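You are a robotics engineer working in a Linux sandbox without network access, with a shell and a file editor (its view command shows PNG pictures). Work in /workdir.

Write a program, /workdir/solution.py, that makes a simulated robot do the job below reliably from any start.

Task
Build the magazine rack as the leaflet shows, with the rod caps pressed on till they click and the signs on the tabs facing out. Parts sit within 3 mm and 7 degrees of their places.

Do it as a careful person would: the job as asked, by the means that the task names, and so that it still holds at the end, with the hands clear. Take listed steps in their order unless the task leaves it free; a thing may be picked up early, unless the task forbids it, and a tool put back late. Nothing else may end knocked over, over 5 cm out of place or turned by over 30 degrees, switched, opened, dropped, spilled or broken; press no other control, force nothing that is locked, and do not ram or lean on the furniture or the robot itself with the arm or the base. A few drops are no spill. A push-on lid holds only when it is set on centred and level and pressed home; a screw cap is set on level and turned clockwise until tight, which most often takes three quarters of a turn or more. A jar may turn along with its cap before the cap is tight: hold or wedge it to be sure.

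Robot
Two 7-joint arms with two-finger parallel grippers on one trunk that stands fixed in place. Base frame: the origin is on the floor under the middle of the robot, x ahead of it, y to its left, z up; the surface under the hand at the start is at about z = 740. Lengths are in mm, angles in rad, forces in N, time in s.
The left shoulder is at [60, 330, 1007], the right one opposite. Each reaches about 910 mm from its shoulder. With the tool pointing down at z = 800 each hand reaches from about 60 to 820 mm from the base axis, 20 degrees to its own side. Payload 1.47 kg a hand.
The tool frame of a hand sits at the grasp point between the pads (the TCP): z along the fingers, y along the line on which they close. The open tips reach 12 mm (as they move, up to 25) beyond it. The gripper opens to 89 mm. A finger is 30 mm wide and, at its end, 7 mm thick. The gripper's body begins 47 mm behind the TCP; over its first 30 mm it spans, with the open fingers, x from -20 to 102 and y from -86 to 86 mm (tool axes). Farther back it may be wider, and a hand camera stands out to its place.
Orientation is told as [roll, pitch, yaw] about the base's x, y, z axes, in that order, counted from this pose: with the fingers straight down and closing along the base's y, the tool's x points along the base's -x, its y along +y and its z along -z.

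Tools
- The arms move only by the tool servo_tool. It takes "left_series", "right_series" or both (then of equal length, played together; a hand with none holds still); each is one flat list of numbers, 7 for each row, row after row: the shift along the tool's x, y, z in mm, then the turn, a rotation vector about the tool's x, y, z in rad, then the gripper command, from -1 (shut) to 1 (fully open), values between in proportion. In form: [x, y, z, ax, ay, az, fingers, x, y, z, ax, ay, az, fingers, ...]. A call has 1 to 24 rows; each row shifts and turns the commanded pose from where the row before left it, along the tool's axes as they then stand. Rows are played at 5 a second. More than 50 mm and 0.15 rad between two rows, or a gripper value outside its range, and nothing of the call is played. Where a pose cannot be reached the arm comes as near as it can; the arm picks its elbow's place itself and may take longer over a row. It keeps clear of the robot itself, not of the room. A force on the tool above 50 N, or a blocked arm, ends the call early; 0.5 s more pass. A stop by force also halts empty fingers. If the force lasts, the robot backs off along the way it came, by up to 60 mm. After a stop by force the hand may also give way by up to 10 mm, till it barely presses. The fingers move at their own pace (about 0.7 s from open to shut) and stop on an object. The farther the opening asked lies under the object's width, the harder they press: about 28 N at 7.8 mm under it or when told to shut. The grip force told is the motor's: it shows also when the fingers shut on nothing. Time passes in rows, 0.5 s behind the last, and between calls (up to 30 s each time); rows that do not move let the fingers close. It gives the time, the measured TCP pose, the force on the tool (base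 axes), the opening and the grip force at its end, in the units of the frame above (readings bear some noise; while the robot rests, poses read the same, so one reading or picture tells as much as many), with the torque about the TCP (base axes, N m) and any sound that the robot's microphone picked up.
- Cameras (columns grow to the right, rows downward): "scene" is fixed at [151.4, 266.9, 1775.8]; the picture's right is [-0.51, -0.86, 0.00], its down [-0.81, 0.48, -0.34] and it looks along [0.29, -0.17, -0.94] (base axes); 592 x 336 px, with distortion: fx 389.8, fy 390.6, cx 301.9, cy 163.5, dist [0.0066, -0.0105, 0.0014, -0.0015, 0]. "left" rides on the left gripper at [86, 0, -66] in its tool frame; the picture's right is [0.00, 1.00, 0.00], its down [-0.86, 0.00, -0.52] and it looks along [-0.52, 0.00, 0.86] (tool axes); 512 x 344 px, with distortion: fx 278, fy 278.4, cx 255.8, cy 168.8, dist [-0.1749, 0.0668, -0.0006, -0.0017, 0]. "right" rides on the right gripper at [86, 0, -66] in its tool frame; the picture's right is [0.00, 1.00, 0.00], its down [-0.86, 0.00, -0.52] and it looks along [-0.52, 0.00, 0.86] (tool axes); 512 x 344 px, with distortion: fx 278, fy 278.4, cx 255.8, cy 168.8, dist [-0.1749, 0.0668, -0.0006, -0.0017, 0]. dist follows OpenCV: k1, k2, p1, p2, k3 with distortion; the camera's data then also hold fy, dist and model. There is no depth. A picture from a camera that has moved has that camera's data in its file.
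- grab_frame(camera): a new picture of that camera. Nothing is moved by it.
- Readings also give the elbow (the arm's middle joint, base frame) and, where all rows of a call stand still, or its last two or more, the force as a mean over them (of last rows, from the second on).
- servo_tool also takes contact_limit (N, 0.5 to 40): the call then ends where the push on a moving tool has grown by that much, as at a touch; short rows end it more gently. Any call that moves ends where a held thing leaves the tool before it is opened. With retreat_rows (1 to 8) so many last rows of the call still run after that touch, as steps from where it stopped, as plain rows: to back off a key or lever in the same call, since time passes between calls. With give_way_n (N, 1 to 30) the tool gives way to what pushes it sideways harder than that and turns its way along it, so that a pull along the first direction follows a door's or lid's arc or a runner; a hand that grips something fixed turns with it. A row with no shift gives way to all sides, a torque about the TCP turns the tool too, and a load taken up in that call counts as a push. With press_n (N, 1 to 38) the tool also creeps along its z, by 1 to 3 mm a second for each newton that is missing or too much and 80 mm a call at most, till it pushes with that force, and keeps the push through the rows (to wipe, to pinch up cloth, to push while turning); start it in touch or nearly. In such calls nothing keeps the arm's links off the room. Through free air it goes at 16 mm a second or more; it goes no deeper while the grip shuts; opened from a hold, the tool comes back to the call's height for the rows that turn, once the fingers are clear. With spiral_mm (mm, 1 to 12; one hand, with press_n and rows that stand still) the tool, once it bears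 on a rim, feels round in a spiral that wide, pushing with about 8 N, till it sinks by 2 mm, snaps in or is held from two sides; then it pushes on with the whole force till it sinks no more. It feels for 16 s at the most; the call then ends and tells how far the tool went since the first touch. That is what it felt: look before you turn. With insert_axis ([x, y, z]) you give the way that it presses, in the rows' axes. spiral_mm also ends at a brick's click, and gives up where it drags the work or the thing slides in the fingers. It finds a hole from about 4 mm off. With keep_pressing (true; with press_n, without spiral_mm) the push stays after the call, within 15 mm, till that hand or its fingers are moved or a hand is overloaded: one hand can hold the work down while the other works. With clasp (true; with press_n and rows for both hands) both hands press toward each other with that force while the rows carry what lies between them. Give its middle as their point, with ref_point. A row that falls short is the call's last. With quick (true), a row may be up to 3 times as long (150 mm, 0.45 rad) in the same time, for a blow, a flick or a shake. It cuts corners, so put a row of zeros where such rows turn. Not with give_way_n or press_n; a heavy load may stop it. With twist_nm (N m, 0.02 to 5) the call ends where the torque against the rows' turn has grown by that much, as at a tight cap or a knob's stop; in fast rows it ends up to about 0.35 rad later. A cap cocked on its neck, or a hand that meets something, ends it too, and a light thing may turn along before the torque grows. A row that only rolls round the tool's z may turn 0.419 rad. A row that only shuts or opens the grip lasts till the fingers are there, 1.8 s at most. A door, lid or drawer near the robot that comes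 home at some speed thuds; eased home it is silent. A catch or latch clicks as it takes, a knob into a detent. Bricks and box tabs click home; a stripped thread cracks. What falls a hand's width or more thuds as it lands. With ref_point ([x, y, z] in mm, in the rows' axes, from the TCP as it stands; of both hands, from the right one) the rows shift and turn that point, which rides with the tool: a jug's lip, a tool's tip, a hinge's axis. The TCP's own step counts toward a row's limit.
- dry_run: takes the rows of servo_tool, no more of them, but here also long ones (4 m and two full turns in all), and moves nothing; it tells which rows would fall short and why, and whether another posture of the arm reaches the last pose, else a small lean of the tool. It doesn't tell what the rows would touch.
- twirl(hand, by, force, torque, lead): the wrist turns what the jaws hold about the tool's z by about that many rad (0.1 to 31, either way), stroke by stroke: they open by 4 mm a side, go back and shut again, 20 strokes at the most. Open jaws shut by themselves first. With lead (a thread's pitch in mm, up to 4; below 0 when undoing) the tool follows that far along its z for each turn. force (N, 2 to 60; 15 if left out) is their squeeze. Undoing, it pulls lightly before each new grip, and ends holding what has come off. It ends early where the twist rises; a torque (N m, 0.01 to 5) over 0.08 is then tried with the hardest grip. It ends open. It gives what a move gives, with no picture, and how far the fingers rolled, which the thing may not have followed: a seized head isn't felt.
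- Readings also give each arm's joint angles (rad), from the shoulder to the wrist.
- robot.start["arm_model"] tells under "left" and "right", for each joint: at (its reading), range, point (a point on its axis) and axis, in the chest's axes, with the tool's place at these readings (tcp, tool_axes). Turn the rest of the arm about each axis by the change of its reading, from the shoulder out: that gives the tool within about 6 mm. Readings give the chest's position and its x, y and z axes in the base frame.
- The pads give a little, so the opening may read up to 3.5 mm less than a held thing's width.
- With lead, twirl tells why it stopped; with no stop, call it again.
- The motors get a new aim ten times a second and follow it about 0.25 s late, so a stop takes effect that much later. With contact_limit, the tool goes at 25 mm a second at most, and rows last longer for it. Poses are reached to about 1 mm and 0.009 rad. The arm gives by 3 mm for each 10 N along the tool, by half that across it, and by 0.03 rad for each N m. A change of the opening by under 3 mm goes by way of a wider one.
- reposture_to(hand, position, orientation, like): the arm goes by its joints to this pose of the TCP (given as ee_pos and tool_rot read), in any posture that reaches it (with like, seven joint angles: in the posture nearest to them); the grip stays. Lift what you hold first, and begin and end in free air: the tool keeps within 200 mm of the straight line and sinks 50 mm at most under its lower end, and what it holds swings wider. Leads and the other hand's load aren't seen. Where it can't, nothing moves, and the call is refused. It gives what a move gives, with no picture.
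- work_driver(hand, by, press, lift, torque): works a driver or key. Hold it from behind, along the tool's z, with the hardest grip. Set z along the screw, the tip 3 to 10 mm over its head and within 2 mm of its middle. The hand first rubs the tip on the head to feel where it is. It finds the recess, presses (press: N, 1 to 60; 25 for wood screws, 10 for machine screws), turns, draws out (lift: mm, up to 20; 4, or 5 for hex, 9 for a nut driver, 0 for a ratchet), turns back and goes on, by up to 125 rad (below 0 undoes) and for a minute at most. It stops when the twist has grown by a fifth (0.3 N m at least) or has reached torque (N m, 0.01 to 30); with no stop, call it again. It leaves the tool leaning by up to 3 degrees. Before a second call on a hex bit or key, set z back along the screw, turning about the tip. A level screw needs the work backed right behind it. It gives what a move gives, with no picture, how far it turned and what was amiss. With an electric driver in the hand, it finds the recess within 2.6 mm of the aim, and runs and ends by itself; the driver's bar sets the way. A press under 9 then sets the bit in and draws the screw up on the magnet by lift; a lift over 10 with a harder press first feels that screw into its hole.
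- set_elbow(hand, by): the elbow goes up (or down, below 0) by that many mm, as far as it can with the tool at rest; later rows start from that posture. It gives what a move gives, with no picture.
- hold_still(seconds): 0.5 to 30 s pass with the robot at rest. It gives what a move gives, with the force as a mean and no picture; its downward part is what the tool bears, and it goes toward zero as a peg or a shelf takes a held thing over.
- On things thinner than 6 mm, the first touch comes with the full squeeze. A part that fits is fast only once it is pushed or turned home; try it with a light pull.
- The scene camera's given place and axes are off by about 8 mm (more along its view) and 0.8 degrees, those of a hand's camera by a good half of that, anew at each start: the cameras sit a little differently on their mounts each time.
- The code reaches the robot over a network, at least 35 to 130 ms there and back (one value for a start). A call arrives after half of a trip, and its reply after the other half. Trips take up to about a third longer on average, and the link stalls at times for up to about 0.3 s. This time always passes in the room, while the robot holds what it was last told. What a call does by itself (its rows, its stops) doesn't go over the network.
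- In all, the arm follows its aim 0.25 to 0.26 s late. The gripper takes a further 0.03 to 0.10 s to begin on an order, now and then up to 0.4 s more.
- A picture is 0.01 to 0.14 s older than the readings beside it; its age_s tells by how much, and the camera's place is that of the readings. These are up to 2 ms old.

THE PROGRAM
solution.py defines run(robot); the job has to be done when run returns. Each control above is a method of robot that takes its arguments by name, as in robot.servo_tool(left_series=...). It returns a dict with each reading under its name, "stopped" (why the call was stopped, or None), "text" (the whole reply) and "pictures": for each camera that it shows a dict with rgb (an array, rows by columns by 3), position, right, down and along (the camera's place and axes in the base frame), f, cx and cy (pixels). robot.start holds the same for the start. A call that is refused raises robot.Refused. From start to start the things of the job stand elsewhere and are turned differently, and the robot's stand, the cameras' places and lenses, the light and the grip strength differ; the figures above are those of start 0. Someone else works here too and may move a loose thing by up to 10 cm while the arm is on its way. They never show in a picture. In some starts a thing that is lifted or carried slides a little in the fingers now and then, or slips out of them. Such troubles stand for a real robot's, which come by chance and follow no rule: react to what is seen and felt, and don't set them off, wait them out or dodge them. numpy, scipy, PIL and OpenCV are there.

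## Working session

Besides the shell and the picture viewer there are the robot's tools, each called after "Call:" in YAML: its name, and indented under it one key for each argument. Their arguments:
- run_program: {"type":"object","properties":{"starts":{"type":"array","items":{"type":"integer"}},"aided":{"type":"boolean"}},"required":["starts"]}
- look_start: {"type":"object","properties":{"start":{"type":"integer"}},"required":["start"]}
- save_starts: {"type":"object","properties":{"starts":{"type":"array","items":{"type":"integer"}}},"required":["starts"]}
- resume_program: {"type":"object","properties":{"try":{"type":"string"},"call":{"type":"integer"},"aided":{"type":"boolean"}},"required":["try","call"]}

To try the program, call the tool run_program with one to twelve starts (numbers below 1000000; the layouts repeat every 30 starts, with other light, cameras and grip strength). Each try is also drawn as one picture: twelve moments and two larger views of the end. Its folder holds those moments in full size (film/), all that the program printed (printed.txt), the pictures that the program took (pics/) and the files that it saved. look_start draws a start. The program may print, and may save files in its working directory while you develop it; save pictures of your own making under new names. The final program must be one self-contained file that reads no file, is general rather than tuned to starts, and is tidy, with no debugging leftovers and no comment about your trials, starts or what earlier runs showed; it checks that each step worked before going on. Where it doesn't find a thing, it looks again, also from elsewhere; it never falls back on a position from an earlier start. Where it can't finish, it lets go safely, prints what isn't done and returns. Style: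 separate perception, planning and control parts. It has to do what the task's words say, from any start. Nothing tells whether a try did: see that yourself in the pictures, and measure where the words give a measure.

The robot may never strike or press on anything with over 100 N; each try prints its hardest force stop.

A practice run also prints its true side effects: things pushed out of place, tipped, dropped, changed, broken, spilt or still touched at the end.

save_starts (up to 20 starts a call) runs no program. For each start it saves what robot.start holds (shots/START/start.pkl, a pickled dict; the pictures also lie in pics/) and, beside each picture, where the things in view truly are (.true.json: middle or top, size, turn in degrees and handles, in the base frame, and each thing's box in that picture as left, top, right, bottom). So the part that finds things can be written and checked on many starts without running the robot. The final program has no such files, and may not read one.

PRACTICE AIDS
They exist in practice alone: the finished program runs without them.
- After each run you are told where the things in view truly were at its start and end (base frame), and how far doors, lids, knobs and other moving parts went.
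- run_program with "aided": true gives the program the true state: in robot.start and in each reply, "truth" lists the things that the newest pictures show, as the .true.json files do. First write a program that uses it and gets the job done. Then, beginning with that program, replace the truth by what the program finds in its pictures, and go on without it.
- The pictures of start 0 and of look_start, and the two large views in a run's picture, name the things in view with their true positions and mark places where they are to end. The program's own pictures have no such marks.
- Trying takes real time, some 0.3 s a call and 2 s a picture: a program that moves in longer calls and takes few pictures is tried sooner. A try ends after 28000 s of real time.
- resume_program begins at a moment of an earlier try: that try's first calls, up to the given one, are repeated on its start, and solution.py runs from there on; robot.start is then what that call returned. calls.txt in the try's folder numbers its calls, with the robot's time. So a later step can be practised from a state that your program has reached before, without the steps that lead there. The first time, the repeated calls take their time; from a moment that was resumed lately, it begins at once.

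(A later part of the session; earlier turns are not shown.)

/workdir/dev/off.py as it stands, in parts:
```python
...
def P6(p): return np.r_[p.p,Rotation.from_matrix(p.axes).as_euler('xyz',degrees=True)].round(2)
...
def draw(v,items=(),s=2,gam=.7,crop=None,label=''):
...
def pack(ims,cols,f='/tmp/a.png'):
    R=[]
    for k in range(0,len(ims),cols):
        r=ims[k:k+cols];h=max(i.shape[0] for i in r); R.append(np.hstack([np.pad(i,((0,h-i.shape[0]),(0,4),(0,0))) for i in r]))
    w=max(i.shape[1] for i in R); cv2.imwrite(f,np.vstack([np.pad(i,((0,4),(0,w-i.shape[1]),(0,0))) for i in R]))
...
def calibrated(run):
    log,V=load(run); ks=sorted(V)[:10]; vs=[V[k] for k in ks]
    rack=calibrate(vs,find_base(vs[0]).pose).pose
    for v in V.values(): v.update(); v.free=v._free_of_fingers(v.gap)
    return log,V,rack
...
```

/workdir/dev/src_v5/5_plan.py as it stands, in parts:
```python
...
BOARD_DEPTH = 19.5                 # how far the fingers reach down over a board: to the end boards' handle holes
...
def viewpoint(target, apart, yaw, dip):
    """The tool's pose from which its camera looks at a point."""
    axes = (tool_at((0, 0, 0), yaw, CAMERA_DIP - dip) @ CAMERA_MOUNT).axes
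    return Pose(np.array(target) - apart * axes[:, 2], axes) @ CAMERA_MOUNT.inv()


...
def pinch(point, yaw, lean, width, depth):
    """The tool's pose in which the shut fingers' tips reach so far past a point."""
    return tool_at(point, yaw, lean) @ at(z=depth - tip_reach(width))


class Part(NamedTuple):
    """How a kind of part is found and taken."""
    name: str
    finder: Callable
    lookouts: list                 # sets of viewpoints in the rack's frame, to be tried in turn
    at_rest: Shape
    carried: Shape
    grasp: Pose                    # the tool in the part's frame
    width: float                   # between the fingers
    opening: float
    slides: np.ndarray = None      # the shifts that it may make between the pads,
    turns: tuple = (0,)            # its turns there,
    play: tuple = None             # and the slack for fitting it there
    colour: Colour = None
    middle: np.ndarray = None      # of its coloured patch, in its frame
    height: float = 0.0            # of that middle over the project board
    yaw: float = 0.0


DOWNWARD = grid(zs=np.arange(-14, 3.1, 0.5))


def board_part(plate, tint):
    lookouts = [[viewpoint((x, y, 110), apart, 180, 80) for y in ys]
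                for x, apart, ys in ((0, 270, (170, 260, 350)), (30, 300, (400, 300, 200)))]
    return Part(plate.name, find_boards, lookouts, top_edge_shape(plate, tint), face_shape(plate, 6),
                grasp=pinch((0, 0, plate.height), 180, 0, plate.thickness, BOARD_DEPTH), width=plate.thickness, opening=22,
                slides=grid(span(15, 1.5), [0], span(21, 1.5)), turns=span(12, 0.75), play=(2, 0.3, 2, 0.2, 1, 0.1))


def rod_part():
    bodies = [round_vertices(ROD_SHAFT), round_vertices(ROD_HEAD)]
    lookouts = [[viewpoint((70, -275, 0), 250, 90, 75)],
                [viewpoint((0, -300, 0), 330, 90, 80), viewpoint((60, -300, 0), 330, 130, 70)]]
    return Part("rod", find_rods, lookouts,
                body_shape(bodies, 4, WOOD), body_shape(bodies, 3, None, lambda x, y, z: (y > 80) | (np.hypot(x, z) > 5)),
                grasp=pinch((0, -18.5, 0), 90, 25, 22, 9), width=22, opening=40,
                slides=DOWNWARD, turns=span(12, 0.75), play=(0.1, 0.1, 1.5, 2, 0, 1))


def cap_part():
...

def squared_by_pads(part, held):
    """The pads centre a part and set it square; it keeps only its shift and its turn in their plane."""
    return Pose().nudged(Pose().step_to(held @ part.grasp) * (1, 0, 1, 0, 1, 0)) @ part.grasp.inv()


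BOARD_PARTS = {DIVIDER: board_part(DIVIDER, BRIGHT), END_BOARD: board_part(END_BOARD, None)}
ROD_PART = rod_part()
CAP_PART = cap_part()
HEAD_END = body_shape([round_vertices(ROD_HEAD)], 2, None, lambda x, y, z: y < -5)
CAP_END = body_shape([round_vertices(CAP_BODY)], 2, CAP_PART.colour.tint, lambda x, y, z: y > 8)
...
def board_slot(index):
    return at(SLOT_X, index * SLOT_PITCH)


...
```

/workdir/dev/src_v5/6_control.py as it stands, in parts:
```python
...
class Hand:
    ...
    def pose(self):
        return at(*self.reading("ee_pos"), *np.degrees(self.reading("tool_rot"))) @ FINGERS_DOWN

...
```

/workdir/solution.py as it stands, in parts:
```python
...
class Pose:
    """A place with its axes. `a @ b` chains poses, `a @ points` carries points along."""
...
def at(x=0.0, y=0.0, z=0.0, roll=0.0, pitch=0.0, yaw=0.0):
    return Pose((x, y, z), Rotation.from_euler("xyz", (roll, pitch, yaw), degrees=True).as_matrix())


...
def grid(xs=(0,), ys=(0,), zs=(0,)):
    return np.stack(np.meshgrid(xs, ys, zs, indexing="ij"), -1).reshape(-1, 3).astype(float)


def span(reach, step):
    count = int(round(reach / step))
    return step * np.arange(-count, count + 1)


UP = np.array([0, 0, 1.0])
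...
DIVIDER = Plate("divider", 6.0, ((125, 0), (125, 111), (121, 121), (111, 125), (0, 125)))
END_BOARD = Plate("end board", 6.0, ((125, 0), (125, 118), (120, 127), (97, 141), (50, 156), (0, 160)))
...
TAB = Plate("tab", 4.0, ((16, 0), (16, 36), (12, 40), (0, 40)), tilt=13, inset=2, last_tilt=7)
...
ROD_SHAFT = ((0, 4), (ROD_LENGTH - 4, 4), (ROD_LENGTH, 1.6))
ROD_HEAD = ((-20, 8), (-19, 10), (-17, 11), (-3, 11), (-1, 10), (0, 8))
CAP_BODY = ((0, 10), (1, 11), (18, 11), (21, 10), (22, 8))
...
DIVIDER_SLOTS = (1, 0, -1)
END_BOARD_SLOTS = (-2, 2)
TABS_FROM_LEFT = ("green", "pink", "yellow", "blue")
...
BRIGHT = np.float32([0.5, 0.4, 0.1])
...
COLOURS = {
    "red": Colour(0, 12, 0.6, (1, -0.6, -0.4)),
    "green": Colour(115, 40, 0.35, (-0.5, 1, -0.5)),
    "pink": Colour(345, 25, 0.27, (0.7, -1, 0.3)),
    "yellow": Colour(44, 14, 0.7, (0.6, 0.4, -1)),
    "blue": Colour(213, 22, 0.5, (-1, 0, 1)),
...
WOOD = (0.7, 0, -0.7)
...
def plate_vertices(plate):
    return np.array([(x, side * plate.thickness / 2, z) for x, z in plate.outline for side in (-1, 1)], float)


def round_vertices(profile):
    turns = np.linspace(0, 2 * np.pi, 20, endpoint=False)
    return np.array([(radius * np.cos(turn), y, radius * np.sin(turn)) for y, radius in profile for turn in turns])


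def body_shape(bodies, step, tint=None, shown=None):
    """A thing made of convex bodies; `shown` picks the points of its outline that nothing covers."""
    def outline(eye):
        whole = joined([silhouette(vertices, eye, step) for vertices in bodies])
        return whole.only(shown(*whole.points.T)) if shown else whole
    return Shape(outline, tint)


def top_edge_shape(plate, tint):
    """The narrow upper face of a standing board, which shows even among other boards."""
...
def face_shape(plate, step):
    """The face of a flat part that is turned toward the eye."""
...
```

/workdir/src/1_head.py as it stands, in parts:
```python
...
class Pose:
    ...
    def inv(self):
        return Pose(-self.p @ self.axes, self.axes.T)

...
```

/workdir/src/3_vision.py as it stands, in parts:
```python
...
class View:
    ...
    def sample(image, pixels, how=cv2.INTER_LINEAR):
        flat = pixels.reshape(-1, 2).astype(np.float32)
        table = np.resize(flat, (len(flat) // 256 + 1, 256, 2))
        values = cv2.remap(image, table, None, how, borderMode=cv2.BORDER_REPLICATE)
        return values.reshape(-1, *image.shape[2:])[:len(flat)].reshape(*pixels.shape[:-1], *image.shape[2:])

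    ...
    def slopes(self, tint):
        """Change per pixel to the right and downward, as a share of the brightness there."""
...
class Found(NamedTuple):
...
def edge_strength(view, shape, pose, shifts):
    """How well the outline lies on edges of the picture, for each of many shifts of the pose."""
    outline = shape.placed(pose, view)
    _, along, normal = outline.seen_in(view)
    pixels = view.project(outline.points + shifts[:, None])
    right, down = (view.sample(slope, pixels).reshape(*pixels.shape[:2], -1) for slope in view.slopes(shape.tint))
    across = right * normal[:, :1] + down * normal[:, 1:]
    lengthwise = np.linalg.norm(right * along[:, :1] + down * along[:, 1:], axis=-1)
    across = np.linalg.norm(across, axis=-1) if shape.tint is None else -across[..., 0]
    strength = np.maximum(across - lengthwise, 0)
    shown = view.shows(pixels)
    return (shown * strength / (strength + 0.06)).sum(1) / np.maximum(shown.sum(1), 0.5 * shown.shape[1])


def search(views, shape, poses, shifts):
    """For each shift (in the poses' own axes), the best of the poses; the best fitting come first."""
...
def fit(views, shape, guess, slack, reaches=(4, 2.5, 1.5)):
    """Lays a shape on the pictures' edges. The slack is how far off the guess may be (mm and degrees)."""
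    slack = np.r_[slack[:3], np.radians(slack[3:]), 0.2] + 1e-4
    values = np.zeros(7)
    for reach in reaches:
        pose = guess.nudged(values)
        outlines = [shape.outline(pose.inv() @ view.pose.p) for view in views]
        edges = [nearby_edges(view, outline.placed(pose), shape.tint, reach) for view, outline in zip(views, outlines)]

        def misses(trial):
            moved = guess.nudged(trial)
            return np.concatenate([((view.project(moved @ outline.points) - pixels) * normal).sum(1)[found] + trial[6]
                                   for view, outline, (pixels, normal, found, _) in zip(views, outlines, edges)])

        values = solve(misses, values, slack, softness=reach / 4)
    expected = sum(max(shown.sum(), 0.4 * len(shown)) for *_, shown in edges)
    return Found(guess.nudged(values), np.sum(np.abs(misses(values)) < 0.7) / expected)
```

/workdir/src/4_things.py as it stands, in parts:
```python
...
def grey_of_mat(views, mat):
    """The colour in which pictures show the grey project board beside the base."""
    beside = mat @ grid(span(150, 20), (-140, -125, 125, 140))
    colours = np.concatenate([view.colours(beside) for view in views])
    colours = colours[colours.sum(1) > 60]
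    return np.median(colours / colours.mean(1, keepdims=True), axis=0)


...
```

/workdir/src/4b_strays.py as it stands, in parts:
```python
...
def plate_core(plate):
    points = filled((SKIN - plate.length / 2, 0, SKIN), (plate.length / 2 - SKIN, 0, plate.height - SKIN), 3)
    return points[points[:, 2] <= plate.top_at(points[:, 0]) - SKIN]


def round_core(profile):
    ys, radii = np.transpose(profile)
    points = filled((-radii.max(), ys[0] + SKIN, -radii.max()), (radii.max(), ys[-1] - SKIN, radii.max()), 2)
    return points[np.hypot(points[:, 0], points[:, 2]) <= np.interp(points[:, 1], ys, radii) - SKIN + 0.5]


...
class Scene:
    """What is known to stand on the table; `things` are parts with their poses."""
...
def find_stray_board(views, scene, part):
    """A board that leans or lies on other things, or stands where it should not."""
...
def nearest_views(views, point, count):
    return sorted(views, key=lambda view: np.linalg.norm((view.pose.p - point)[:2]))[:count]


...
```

```bash
cd /workdir && python3 - <<'E'
import re
p='src/5_plan.py'; s=open(p).read()
a=s.index('class Part(NamedTuple):'); b=s.index('def squared_by_pads')
new='''class Part(NamedTuple):
    """How a kind of part is found and taken."""
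    name: str
    count: int
    core: np.ndarray
    finder: Callable
    lookouts: list                 # sets of viewpoints in the rack's frame, to be tried in turn
    at_rest: Shape
    carried: Shape
    whole: Shape
    grasp: Pose                    # the tool in the part's frame
    width: float                   # between the fingers
    opening: float
    middle: np.ndarray             # of its coloured patch, in its frame
    symmetries: tuple = (Pose(),)
    slides: np.ndarray = None      # the shifts that it may make between the pads,
    turns: tuple = (0,)            # its turns there,
    play: tuple = None             # and the slack for fitting it there
    plate: Plate = None
    colour: Colour = None
    height: float = 0.0            # of its middle over the project board, when it is in its holder
    yaw: float = 0.0

    @property
    def is_board(self):
        return self.plate in (DIVIDER, END_BOARD)


DOWNWARD = grid(zs=np.arange(-14, 3.1, 0.5))
ROLLED = tuple(at(pitch=turn) for turn in range(0, 360, 15))


def board_part(plate, count, tint):
    lookouts = [[viewpoint((x, y, 110), apart, 180, 80) for y in ys]
                for x, apart, ys in ((0, 270, (170, 260, 350)), (30, 300, (400, 300, 200)))]
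    return Part(plate.name, count, plate_core(plate), find_boards, lookouts,
                at_rest=top_edge_shape(plate, tint), carried=face_shape(plate, 6), whole=face_shape(plate, 6),
                grasp=pinch((0, 0, plate.height), 180, 0, plate.thickness, BOARD_DEPTH),
                width=plate.thickness, opening=22, middle=plate.height / 2 * UP, symmetries=(Pose(), at(yaw=180)),
                slides=grid(span(15, 1.5), [0], span(21, 1.5)), turns=span(12, 0.75), play=(2, 0.3, 2, 0.2, 1, 0.1),
                plate=plate)


def rod_part():
    bodies = [round_vertices(ROD_SHAFT), round_vertices(ROD_HEAD)]
    lookouts = [[viewpoint((70, -275, 0), 250, 90, 75)],
                [viewpoint((0, -300, 0), 330, 90, 80), viewpoint((60, -300, 0), 330, 130, 70)]]
    return Part("rod", 2, np.r_[round_core(ROD_SHAFT), round_core(ROD_HEAD)], find_rods, lookouts,
                at_rest=body_shape(bodies, 4, WOOD), whole=body_shape(bodies, 3),
                carried=body_shape(bodies, 3, None, lambda x, y, z: (y > 80) | (np.hypot(x, z) > 5)),
                grasp=pinch((0, -18.5, 0), 90, 25, 22, 9), width=22, opening=40,
                middle=np.array([0, -10.0, 0]), symmetries=ROLLED,
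                slides=DOWNWARD, turns=span(12, 0.75), play=(0.1, 0.1, 1.5, 2, 0, 1), colour=COLOURS["brown"])


def cap_part():
    red = COLOURS["red"]
    body = [round_vertices(CAP_BODY)]
    lookouts = [[viewpoint((-20, -260, 0), 240, 270, 55)], [viewpoint((20, -250, 0), 320, 250, 60)]]
    return Part("rod cap", 2, round_core(CAP_BODY), find_coloured, lookouts,
                at_rest=body_shape(body, 2, red.tint), carried=body_shape(body, 2), whole=body_shape(body, 2, red.tint),
                grasp=pinch((0, 16.5, 0), 270, 8, 22, 3.8), width=22, opening=40,
                middle=np.array([0, 11.0, 0]), symmetries=ROLLED,
                slides=DOWNWARD, play=(0.5, 1.5, 1.5, 0.5, 0, 1), colour=red, height=11)


def tab_part(name):
    colour = COLOURS[name]
    body = [plate_vertices(TAB)]
    lookouts = [[viewpoint((-105, -250, 0), 270, 0, 66)], [viewpoint((-90, -240, 0), 340, -25, 68)]]
    return Part(f"{name} tab", 1, plate_core(TAB), find_coloured, lookouts,
                at_rest=body_shape(body, 2, colour.tint, lambda x, y, z: z > 12), carried=None,
                whole=body_shape(body, 2, colour.tint),
                grasp=pinch((0, 6, TAB.height), -90, 13, TAB.length, 22), width=TAB.length, opening=48,
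                middle=22 * UP, plate=TAB, colour=colour, height=22, yaw=90)


'''
s=s[:a]+new+s[b:]
s=s.replace('''BOARD_PARTS = {DIVIDER: board_part(DIVIDER, BRIGHT), END_BOARD: board_part(END_BOARD, None)}
ROD_PART = rod_part()
CAP_PART = cap_part()
''','''DIVIDER_PART = board_part(DIVIDER, len(DIVIDER_SLOTS), BRIGHT)
END_BOARD_PART = board_part(END_BOARD, len(END_BOARD_SLOTS), None)
ROD_PART = rod_part()
CAP_PART = cap_part()
TAB_PARTS = [tab_part(colour) for colour in TABS_FROM_LEFT]
KIT = [DIVIDER_PART, END_BOARD_PART, ROD_PART, CAP_PART, *TAB_PARTS]
''')
s=s.replace("middle=22 * UP, plate=TAB, colour=colour, height=22, yaw=90","middle=24 * UP, plate=TAB, colour=colour, height=24, yaw=90")
open(p,'w').write(s)
E
sed -i '/^def full_shape/d' dev/off.py
for s in 0 1 2 3 4 6 7 10; do echo "== $s"; grep -n "DROP\|LOST\|Looking\|=====" runs/031_start$s/notes.txt | cut -c1-140 | tail -4; done; sed -n '/^DROP\|^ONLY/,/development hooks/p' runs/031_start0/solution.py | head -40
```

```text
== 0
2:[0] DROP PLAN {'nth': 0, 'rows': 29, 'loads': []}
5:[25] ===== divider 1
15:[47] DROP divider [481.4  201.58 775.52  -0.29  -2.55   0.21]
16:[50] LOST the divider has left the fingers
== 1
5:[25] ===== divider 1
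22:[58] ===== divider 2
28:[71] DROP divider [430.6  210.8  785.48  -0.    -2.4    0.03]
29:[74] LOST the divider has left the fingers
== 2
47:[110] ===== end board 1
63:[142] ===== end board 2
69:[155] DROP end board [479.68 196.36 783.72   0.23  -2.34   0.02]
70:[158] LOST the end board has left the fingers
== 3
32:[79] ===== divider 3
43:[102] ===== end board 1
53:[123] DROP end board [481.06 -22.77 780.29   0.29  -2.45   0.02]
54:[126] LOST the end board has left the fingers
== 4
2:[0] DROP PLAN {'nth': 0, 'rows': 4, 'loads': []}
5:[25] ===== divider 1
12:[40] DROP divider [464.49 268.8  823.59   0.     0.15  -0.21]
13:[43] LOST the divider has left the fingers
== 6
5:[25] ===== divider 1
24:[62] ===== divider 2
27:[71] DROP divider [419.53 380.4  923.85   0.    -0.     0.02]
28:[74] LOST the divider has left the fingers
== 7
5:[25] ===== divider 1
23:[60] ===== divider 2
26:[69] DROP divider [426.14 144.36 922.16   0.11   0.     0.02]
27:[72] LOST the divider has left the fingers
== 10
46:[108] ===== end board 1
62:[140] ===== end board 2
68:[154] DROP end board [528.11 133.51 767.96   0.23  -0.1    0.21]
69:[157] LOST the end board has left the fingers
ONLY=('base','divider','end board')
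DROP=dict(parts=('divider','end board'),nth=range(5),rows=(3,34))
def _co(self, step):
    try: return step()
    except Lost as e:
        note('LOST',e)
        self.right.go(self.right.aim.shifted(20*UP), tool_at((450,-600,TABLE_Z+340),90))
        for y in range(420,-301,-120): self.look_from(self.left, viewpoint((-10,y,0),400,180,80))
        raise Trouble('surveyed')
Builder.carry_out=_co


# ===== development hooks =====
```

```bash
cd /workdir && cat >> dev/off.py <<'E'
def calibrated_grey(run):
    log,V,rack=calibrated(run); mat=rack@at(z=-20); ks=sorted(V)
    for side in ('left','right'):
        vs=[V[k] for k in ks[:10] if V[k].side==side]; g=grey_of_mat(vs,mat)
        for k in ks[10:]:
            if V[k].side==side: V[k].rgb=(V[k].rgb/g).astype(np.float32); V[k]._slopes={}
    return log,V,rack,mat
E
cat > /tmp/t1.py <<'E'
exec(open('dev/off.py').read())
import re
from multiprocessing import Pool
def one(s):
    out=[]
    global note
    note=lambda *a: out.append(' '.join(map(str,a))) if 'cand' not in a[0] else 0
    run=f'031_start{s}'; log,V,rack,mat=calibrated_grey(run)
    N=open(f'runs/{run}/notes.txt').read(); lost=int(re.search(r'\[(\d+)\] LOST',N)[1]); n=N.count('=====')-2
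    order=[(DIVIDER_PART,k) for k in DIVIDER_SLOTS]+[(END_BOARD_PART,k) for k in END_BOARD_SLOTS]
    views=[V[k] for k in sorted(V) if k>lost]
    things=[(p,rack@board_slot(k)@at(z=-10)) for p,k in order[:n]]
    t=time.time()
    for part in KIT:
        left=part.count-sum(p is part for p,_ in things)
        c=(0,260,0) if part.is_board else (0,-260,0)
        f=part.finder(nearest_views(views,mat@c,3),mat,part)
        out.append(f'{part.name} left {left} found {[(P6(mat.inv()@x.pose)[[0,1,5]].round().tolist(),round(float(x.quality),2)) for x in f]}')
        things+=[(part,x.pose) for x in f[:left]]
    t1=time.time(); scene=Scene(mat,rack,things); part=order[n][0]
    f=find_stray_board(views,scene,part); out.append(f'time {t1-t:.1f} {time.time()-t1:.1f} best {f.quality:.2f} {P6(mat.inv()@f.pose) if f.pose else None}')
    im=[draw(v,[(part.whole,f.pose)],s=1,label=s) for v in nearest_views(views,f.pose.p,1)] if f.pose else []
    return f'== {s}\n'+'\n'.join(out),im
R=Pool(4).map(one,[0,1,2,3,4,6,7,10])
for t,_ in R: print(t)
pack(sum((i for _,i in R),[]),3)
E
nproc; python3 /tmp/t1.py 2>&1 | cut -c1-200
```

```text
2
multiprocessing.pool.RemoteTraceback: 
"""
Traceback (most recent call last):
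  File "/tmp/t1.py", line 21, in one
    f=find_stray_board(views,scene,part); out.append(f'time {t1-t:.1f} {time.time()-t1:.1f} best {f.quality:.2f} {P6(mat.inv()@f.pose) if f.pose else None}')
  File "<string>", line 844, in find_stray_board
  File "<string>", line 365, in search
  File "<string>", line 354, in edge_strength
  File "<string>", line 354, in <genexpr>
ValueError: cannot reshape array of size 0 into shape (243,0,newaxis)
"""

The above exception was the direct cause of the following exception:

Traceback (most recent call last):
  File "/tmp/t1.py", line 24, in <module>
    R=Pool(4).map(one,[0,1,2,3,4,6,7,10])
ValueError: cannot reshape array of size 0 into shape (243,0,newaxis)
```

```bash
cd /workdir && python3 - <<'E'
p='src/3_vision.py'; s=open(p).read()
s=s.replace("right, down = (view.sample(slope, pixels).reshape(*pixels.shape[:2], -1) for slope in view.slopes(shape.tint))","right, down = (view.sample(slope, pixels) for slope in view.slopes(shape.tint))")
s=s.replace("np.maximum(shown.sum(1), 0.5 * shown.shape[1])","np.maximum(shown.sum(1), max(0.5 * shown.shape[1], 1))")
s=s.replace("np.sum(np.abs(misses(values)) < 0.7) / expected)","np.sum(np.abs(misses(values)) < 0.7) / max(expected, 1))")
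open(p,'w').write(s)
E
sed -i 's/Pool(4)/Pool(2)/' /tmp/t1.py; python3 /tmp/t1.py 2>&1 | cut -c1-200
```

```text
== 0
divider left 3 found [([0.0, 355.0, -0.0], 0.97), ([1.0, 171.0, 0.0], 0.72)]
end board left 2 found [([0.0, 211.0, -0.0], 0.92), ([-0.0, 307.0, -0.0], 0.85)]
rod left 2 found [([121.0, -350.0, 0.0], 0.89), ([50.0, -350.0, 0.0], 0.88)]
rod cap left 2 found [([-25.0, -311.0, -1.0], 0.91), ([-25.0, -231.0, -1.0], 0.81)]
green tab left 1 found [([-111.0, -291.0, 90.0], 0.95)]
pink tab left 1 found [([-110.0, -165.0, 90.0], 1.0)]
yellow tab left 1 found [([-110.0, -354.0, 89.0], 0.9)]
blue tab left 1 found [([-110.0, -228.0, 89.0], 0.89)]
   stray [ 24.47 128.39  19.28  91.07   0.09   0.06] 0.51 0.96 False
   stray [ 20.38 121.5   35.88  97.37  -2.01   1.09] 0.37 0.97 False
   stray [ 11.99  38.19  21.48 -81.47   0.23   0.08] 0.83 1.0 True
   stray [ 11.87 161.81  39.87  98.44   0.22   0.07] 0.76 1.0 True
   stray [ 14.01  -1.73  18.38 -25.34   0.09  -0.05] 0.51 0.91 True
   stray [ 22.77 347.28  26.6    4.8   -5.34  -0.87] 0.14 0.99 True
   stray [ -3.24 250.91  13.04  -5.21  -5.59  -2.15] 0.17 0.9 True
   stray [  2.33 161.66  45.33  29.26   0.57   0.25] 0.18 0.95 True
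   stray [ 14.22 113.27  49.12  54.18  -0.13   0.03] 0.27 0.95 True
   stray [ -3.34 162.78  47.17  12.43  -3.19  -1.87] 0.3 0.97 True
   stray [  2.86   1.73  23.78 -39.67  -0.36   0.37] 0.33 0.94 True
   stray [ 15.51  -1.92  18.38 -37.66   0.1   -0.06] 0.46 0.93 True
time 3.0 19.9 best 0.83 [ 11.99  38.19  21.48 -81.47   0.23   0.08]
== 1
divider left 2 found [([-0.0, 355.0, 0.0], 0.95)]
end board left 2 found [([-1.0, 211.0, -0.0], 0.86), ([-1.0, 307.0, -0.0], 0.81)]
rod left 2 found [([121.0, -350.0, 0.0], 0.9), ([51.0, -350.0, 0.0], 0.89)]
rod cap left 2 found [([-25.0, -311.0, -1.0], 0.88), ([-25.0, -230.0, -0.0], 0.77)]
green tab left 1 found [([-110.0, -291.0, 89.0], 0.78)]
pink tab left 1 found [([-110.0, -165.0, 90.0], 1.0)]
yellow tab left 1 found [([-110.0, -354.0, 90.0], 0.93)]
blue tab left 1 found [([-110.0, -228.0, 90.0], 0.97)]
   stray [ 12.28 -43.37  16.73 -19.08   0.02  -0.11] 0.47 0.88 True
   stray [ 10.05 -42.98  19.98 -17.07  -0.01  -0.05] 0.52 0.9 True
   stray [ 12.56 -43.64  17.1  -19.37   0.42  -0.12] 0.48 0.88 True
   stray [ -6.25 248.68  36.27  17.35   0.56   0.2 ] 0.28 0.85 False
   stray [ 8.52 35.11 16.99 20.16  0.1  -0.09] 0.47 0.94 False
   stray [12.2   0.19 10.55  3.97 -0.05 -0.03] 0.7 0.99 True
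   stray [12.21  0.1  10.46  3.92 -0.07 -0.03] 0.71 0.99 True
   stray [ 14.02   2.3   15.11 -18.25   0.44   0.22] 0.62 0.86 False
   stray [ 10.85  -1.41  21.19 -21.07  -0.04  -0.06] 0.48 0.86 False
   stray [  0.2  238.18  38.38  10.16   2.16  -0.86] 0.12 0.94 True
   stray [ -3.45 215.68  35.65  -0.04   1.55  -0.65] 0.2 0.0 False
   stray [-14.63 259.34  44.09 -22.91   6.03  -2.25] 0.2 0.92 False
time 4.0 14.7 best 0.70 [12.21  0.1  10.46  3.92 -0.07 -0.03]
== 2
divider left 0 found []
end board left 1 found []
rod left 2 found [([50.0, -350.0, 0.0], 0.9), ([121.0, -350.0, 0.0], 0.89)]
rod cap left 2 found [([-25.0, -311.0, 1.0], 0.89), ([-25.0, -230.0, -1.0], 0.81)]
green tab left 1 found [([-111.0, -291.0, 90.0], 0.9)]
pink tab left 1 found [([-110.0, -165.0, 90.0], 0.96)]
yellow tab left 1 found [([-111.0, -354.0, 89.0], 0.89)]
blue tab left 1 found [([-110.0, -228.0, 90.0], 0.98)]
   stray [ 23.7  106.97  44.07  12.33  -0.44   0.3 ] 0.23 0.85 True
   stray [ 5.65 98.47 44.67  8.95 -0.2  -0.05] 0.32 0.89 True
   stray [ -8.84 387.03   2.2   13.53  -0.01  -0.04] 0.35 0.88 True
   stray [12.18 84.74 17.66  3.66 -1.56  0.97] 0.32 0.95 True
   stray [11.5  85.44 18.89  3.63 -0.23  0.08] 0.45 0.95 True
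   stray [ 13.27 389.19  -1.21  -5.57   0.24   0.14] 0.38 1.0 True
   stray [   6.84 -382.18    7.58  -12.2    -0.29    0.1 ] 0.31 1.0 True
   stray [-24.16 -97.77  47.01  14.53   0.58   0.26] 0.23 0.88 True
   stray [13.02 64.01 47.75 -5.32 -4.22  1.75] 0.16 0.91 True
   stray [  6.35  49.65  49.71 -10.53  -0.86   1.63] 0.11 0.9 True
time 2.8 23.1 best 0.41 [11.5  85.44 18.89  3.63 -0.23  0.08]
== 3
divider left 0 found []
end board left 2 found [([-2.0, 307.0, 0.0], 0.86)]
rod left 2 found [([120.0, -350.0, -0.0], 0.64)]
rod cap left 2 found [([-26.0, -311.0, 0.0], 0.9)]
green tab left 1 found [([-110.0, -291.0, 90.0], 0.96)]
pink tab left 1 found []
yellow tab left 1 found [([-111.0, -354.0, 89.0], 0.88)]
blue tab left 1 found []
   stray [  9.91 -91.14  37.32  90.65   3.91   2.03] 0.73 0.99 True
   stray [ -47.13 -236.75   33.16  -96.21    0.44    3.67] 0.32 0.78 False
   stray [ 13.51 -81.95  26.41  -1.06   0.03  -0.06] 0.38 0.88 True
   stray [-10.67 -90.12  44.23  -7.22   1.62   0.64] 0.27 0.84 False
   stray [12.73 -2.2  25.12  8.25 -5.04  0.36] 0.21 1.0 False
   stray [ -30.84 -231.96   34.65  -76.11    1.69    1.2 ] 0.3 0.77 False
   stray [  8.06 -49.62  42.     6.46  -1.69  -0.19] 0.32 0.93 True
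   stray [ -41.19 -250.11   38.23  -89.24    2.45   -0.36] 0.38 0.77 False
   stray [  4.41 -80.59  22.67  27.35   0.08   0.09] 0.26 0.92 True
   stray [ -0.42 -81.76  19.66  19.61   1.18   0.1 ] 0.34 0.9 True
   stray [  9.86 -80.29  16.74  69.44  -0.7   -0.28] 0.43 0.97 True
   stray [  0.15 -87.71  47.07   5.99  -3.38   1.08] 0.28 0.91 True
time 3.2 19.3 best 0.72 [  9.91 -91.14  37.32  90.65   3.91   2.03]
== 4
divider left 3 found [([-6.0, 259.0, -0.0], 0.99), ([-1.0, 355.0, -0.0], 0.97), ([-0.0, 163.0, 0.0], 0.83)]
end board left 2 found [([-1.0, 211.0, -0.0], 0.96), ([-1.0, 307.0, -0.0], 0.86)]
rod left 2 found [([121.0, -350.0, 0.0], 0.9), ([51.0, -350.0, 0.0], 0.86), ([163.0, -365.0, -0.0], 0.6)]
rod cap left 2 found [([-25.0, -311.0, 0.0], 0.95), ([-25.0, -231.0, -0.0], 0.84)]
green tab left 1 found [([-110.0, -291.0, 89.0], 0.92)]
pink tab left 1 found [([-110.0, -165.0, 90.0], 0.92)]
yellow tab left 1 found [([-111.0, -355.0, 89.0], 0.68)]
blue tab left 1 found [([-110.0, -228.0, 89.0], 0.72)]
   stray [ -0.62 206.61   9.12  18.55   0.03  -0.01] 0.47 0.95 True
   stray [  0.4  184.26   1.55   9.89   0.1    0.03] 0.69 0.0 False
   stray [ 25.58 107.7   19.68  -9.59  -0.03   0.05] 0.43 0.83 False
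   stray [  31.84 -207.82   37.82  -97.83    2.49   -2.38] 0.35 0.83 False
   stray [  1.7  319.75  42.75  -3.69  -7.2   -4.6 ] 0.17 0.88 True
   stray [  0.99 194.96  40.74   4.47  -4.59  -7.02] 0.19 0.91 True
   stray [  1.41 153.52  41.2    9.52   0.22  -0.25] 0.23 0.87 True
   stray [ -17.9  -106.71   20.71    1.8    -0.04    0.03] 0.41 0.76 False
   stray [ 12.79 390.67  -9.66  -3.36  -4.78  -1.02] 0.38 1.0 True
   stray [ 33.2  -88.21  16.72  73.66   0.03   0.02] 0.5 0.83 False
time 3.6 19.0 best 0.43 [ -0.62 206.61   9.12  18.55   0.03  -0.01]
== 6
divider left 2 found []
end board left 2 found [([0.0, 211.0, 0.0], 0.88), ([-2.0, 307.0, 0.0], 0.84)]
rod left 2 found [([121.0, -350.0, 0.0], 0.89), ([50.0, -350.0, 0.0], 0.88)]
rod cap left 2 found [([-25.0, -230.0, -1.0], 0.92), ([-25.0, -311.0, -0.0], 0.87)]
green tab left 1 found [([-111.0, -291.0, 90.0], 0.97)]
pink tab left 1 found [([-110.0, -165.0, 90.0], 0.98)]
yellow tab left 1 found [([-110.0, -354.0, 89.0], 0.8)]
blue tab left 1 found [([-111.0, -228.0, 90.0], 0.97)]
   stray [  2.77 255.27  13.9   -4.38   0.08  -0.11] 0.45 0.99 True
   stray [  0.98 236.75  11.24 -14.94   0.36   0.11] 0.46 0.92 True
   stray [  1.18 252.25   8.56  -7.77   0.19  -0.02] 0.52 0.99 True
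   stray [  6.74 229.92  18.69 -15.93   0.03  -0.11] 0.5 0.9 True
   stray [ -4.8  285.94   8.63   8.15   0.39   0.19] 0.33 0.97 True
   stray [  34.43 -206.48   23.05  -89.69    0.17    0.02] 0.37 0.84 False
   stray [-45.57 254.84  20.69 -24.09  -3.91   0.45] 0.28 0.77 False
   stray [ -6.68 341.7   35.39  12.42  -1.55  -0.56] 0.19 0.84 False
   stray [ 43.38 458.75  -6.61  73.96  -0.77  -4.62] 0.13 0.9 True
   stray [-43.02 462.7   -7.4   63.4   -0.09  -0.99] 0.14 0.94 True
   stray [ 36.1  454.68  -2.94  45.31   3.41   0.89] 0.17 0.94 True
   stray [ 10.02 348.71  16.95  -5.29   0.52   0.09] 0.22 0.96 True
time 3.4 22.0 best 0.51 [  1.18 252.25   8.56  -7.77   0.19  -0.02]
== 7
divider left 2 found [([-0.0, 355.0, -0.0], 0.97)]
end board left 2 found [([0.0, 211.0, 0.0], 0.86), ([-1.0, 307.0, -0.0], 0.81)]
rod left 2 found [([121.0, -350.0, 0.0], 0.87), ([50.0, -350.0, 0.0], 0.85)]
rod cap left 2 found [([-25.0, -311.0, -0.0], 0.85), ([-26.0, -230.0, -2.0], 0.82)]
green tab left 1 found [([-111.0, -291.0, 88.0], 0.96)]
pink tab left 1 found [([-110.0, -165.0, 90.0], 0.96)]
yellow tab left 1 found [([-110.0, -354.0, 88.0], 0.86)]
blue tab left 1 found [([-110.0, -228.0, 89.0], 0.96)]
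   stray [13.23 84.99 16.94 20.22  0.05 -0.  ] 0.46 0.85 False
   stray [12.3  84.06 10.18  0.1   0.1  -0.04] 0.72 0.97 True
   stray [15.25 77.43 14.6  16.49 -0.04  0.03] 0.53 0.82 False
   stray [ -6.59 246.03  36.88  16.01  -0.8    1.22] 0.25 0.85 False
   stray [ -4.62 228.34  34.76   8.    -0.83   1.42] 0.23 0.91 False
   stray [  30.84 -208.53   37.6   -98.09    0.92   -2.26] 0.33 0.85 False
   stray [ -5.75 347.3   24.42   4.77  -6.37  -1.8 ] 0.19 0.97 True
   stray [65.37 54.91 46.68 -1.63 -3.35  1.17] 0.25 0.81 False
   stray [ -9.79 256.43  13.84  -3.27  -2.25  -2.47] 0.16 0.86 True
   stray [  -7.02 -388.52    1.23  -11.94   -0.01    0.04] 0.37 1.0 True
   stray [  -5.92 -178.24   45.67  -73.84    6.6    -4.7 ] 0.17 0.78 False
   stray [-24.18 280.84  46.54   5.02   7.78  -4.73] 0.1 0.96 True
time 4.3 21.3 best 0.68 [12.3  84.06 10.18  0.1   0.1  -0.04]
== 10
divider left 0 found []
end board left 1 found []
rod left 2 found [([121.0, -350.0, 0.0], 0.85), ([50.0, -350.0, 0.0], 0.81)]
rod cap left 2 found [([-25.0, -312.0, 1.0], 0.97), ([-25.0, -231.0, 0.0], 0.93)]
green tab left 1 found [([-110.0, -291.0, 89.0], 0.89)]
pink tab left 1 found [([-110.0, -165.0, 89.0], 0.97)]
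yellow tab left 1 found [([-111.0, -354.0, 87.0], 0.82)]
blue tab left 1 found [([-110.0, -228.0, 88.0], 0.97)]
   stray [19.47 85.04 20.23  4.68 -2.01  1.16] 0.49 0.91 True
   stray [14.19 39.28 25.96  4.53 -4.11 -0.68] 0.31 0.97 False
   stray [  -6.88 -229.17   16.78  -65.98    3.99    0.05] 0.17 0.75 False
   stray [  4.88 104.54  44.14 -13.97  -0.05   0.07] 0.3 0.86 True
   stray [ 16.29 387.48   0.7   10.37  -0.13  -0.05] 0.46 1.0 True
   stray [ 17.59  95.97  42.28 -11.31   1.2   -0.45] 0.3 0.83 False
   stray [ 14.67 387.5   -0.29  -2.67  -0.16  -0.08] 0.43 1.0 True
   stray [ 32.57 361.57  12.59   1.9   -2.3    0.23] 0.12 0.91 True
   stray [ 29.35 364.03  29.15 -14.66  -7.71   0.98] 0.12 0.96 True
time 3.6 20.0 best 0.46 [ 16.29 387.48   0.7   10.37  -0.13  -0.05]
```

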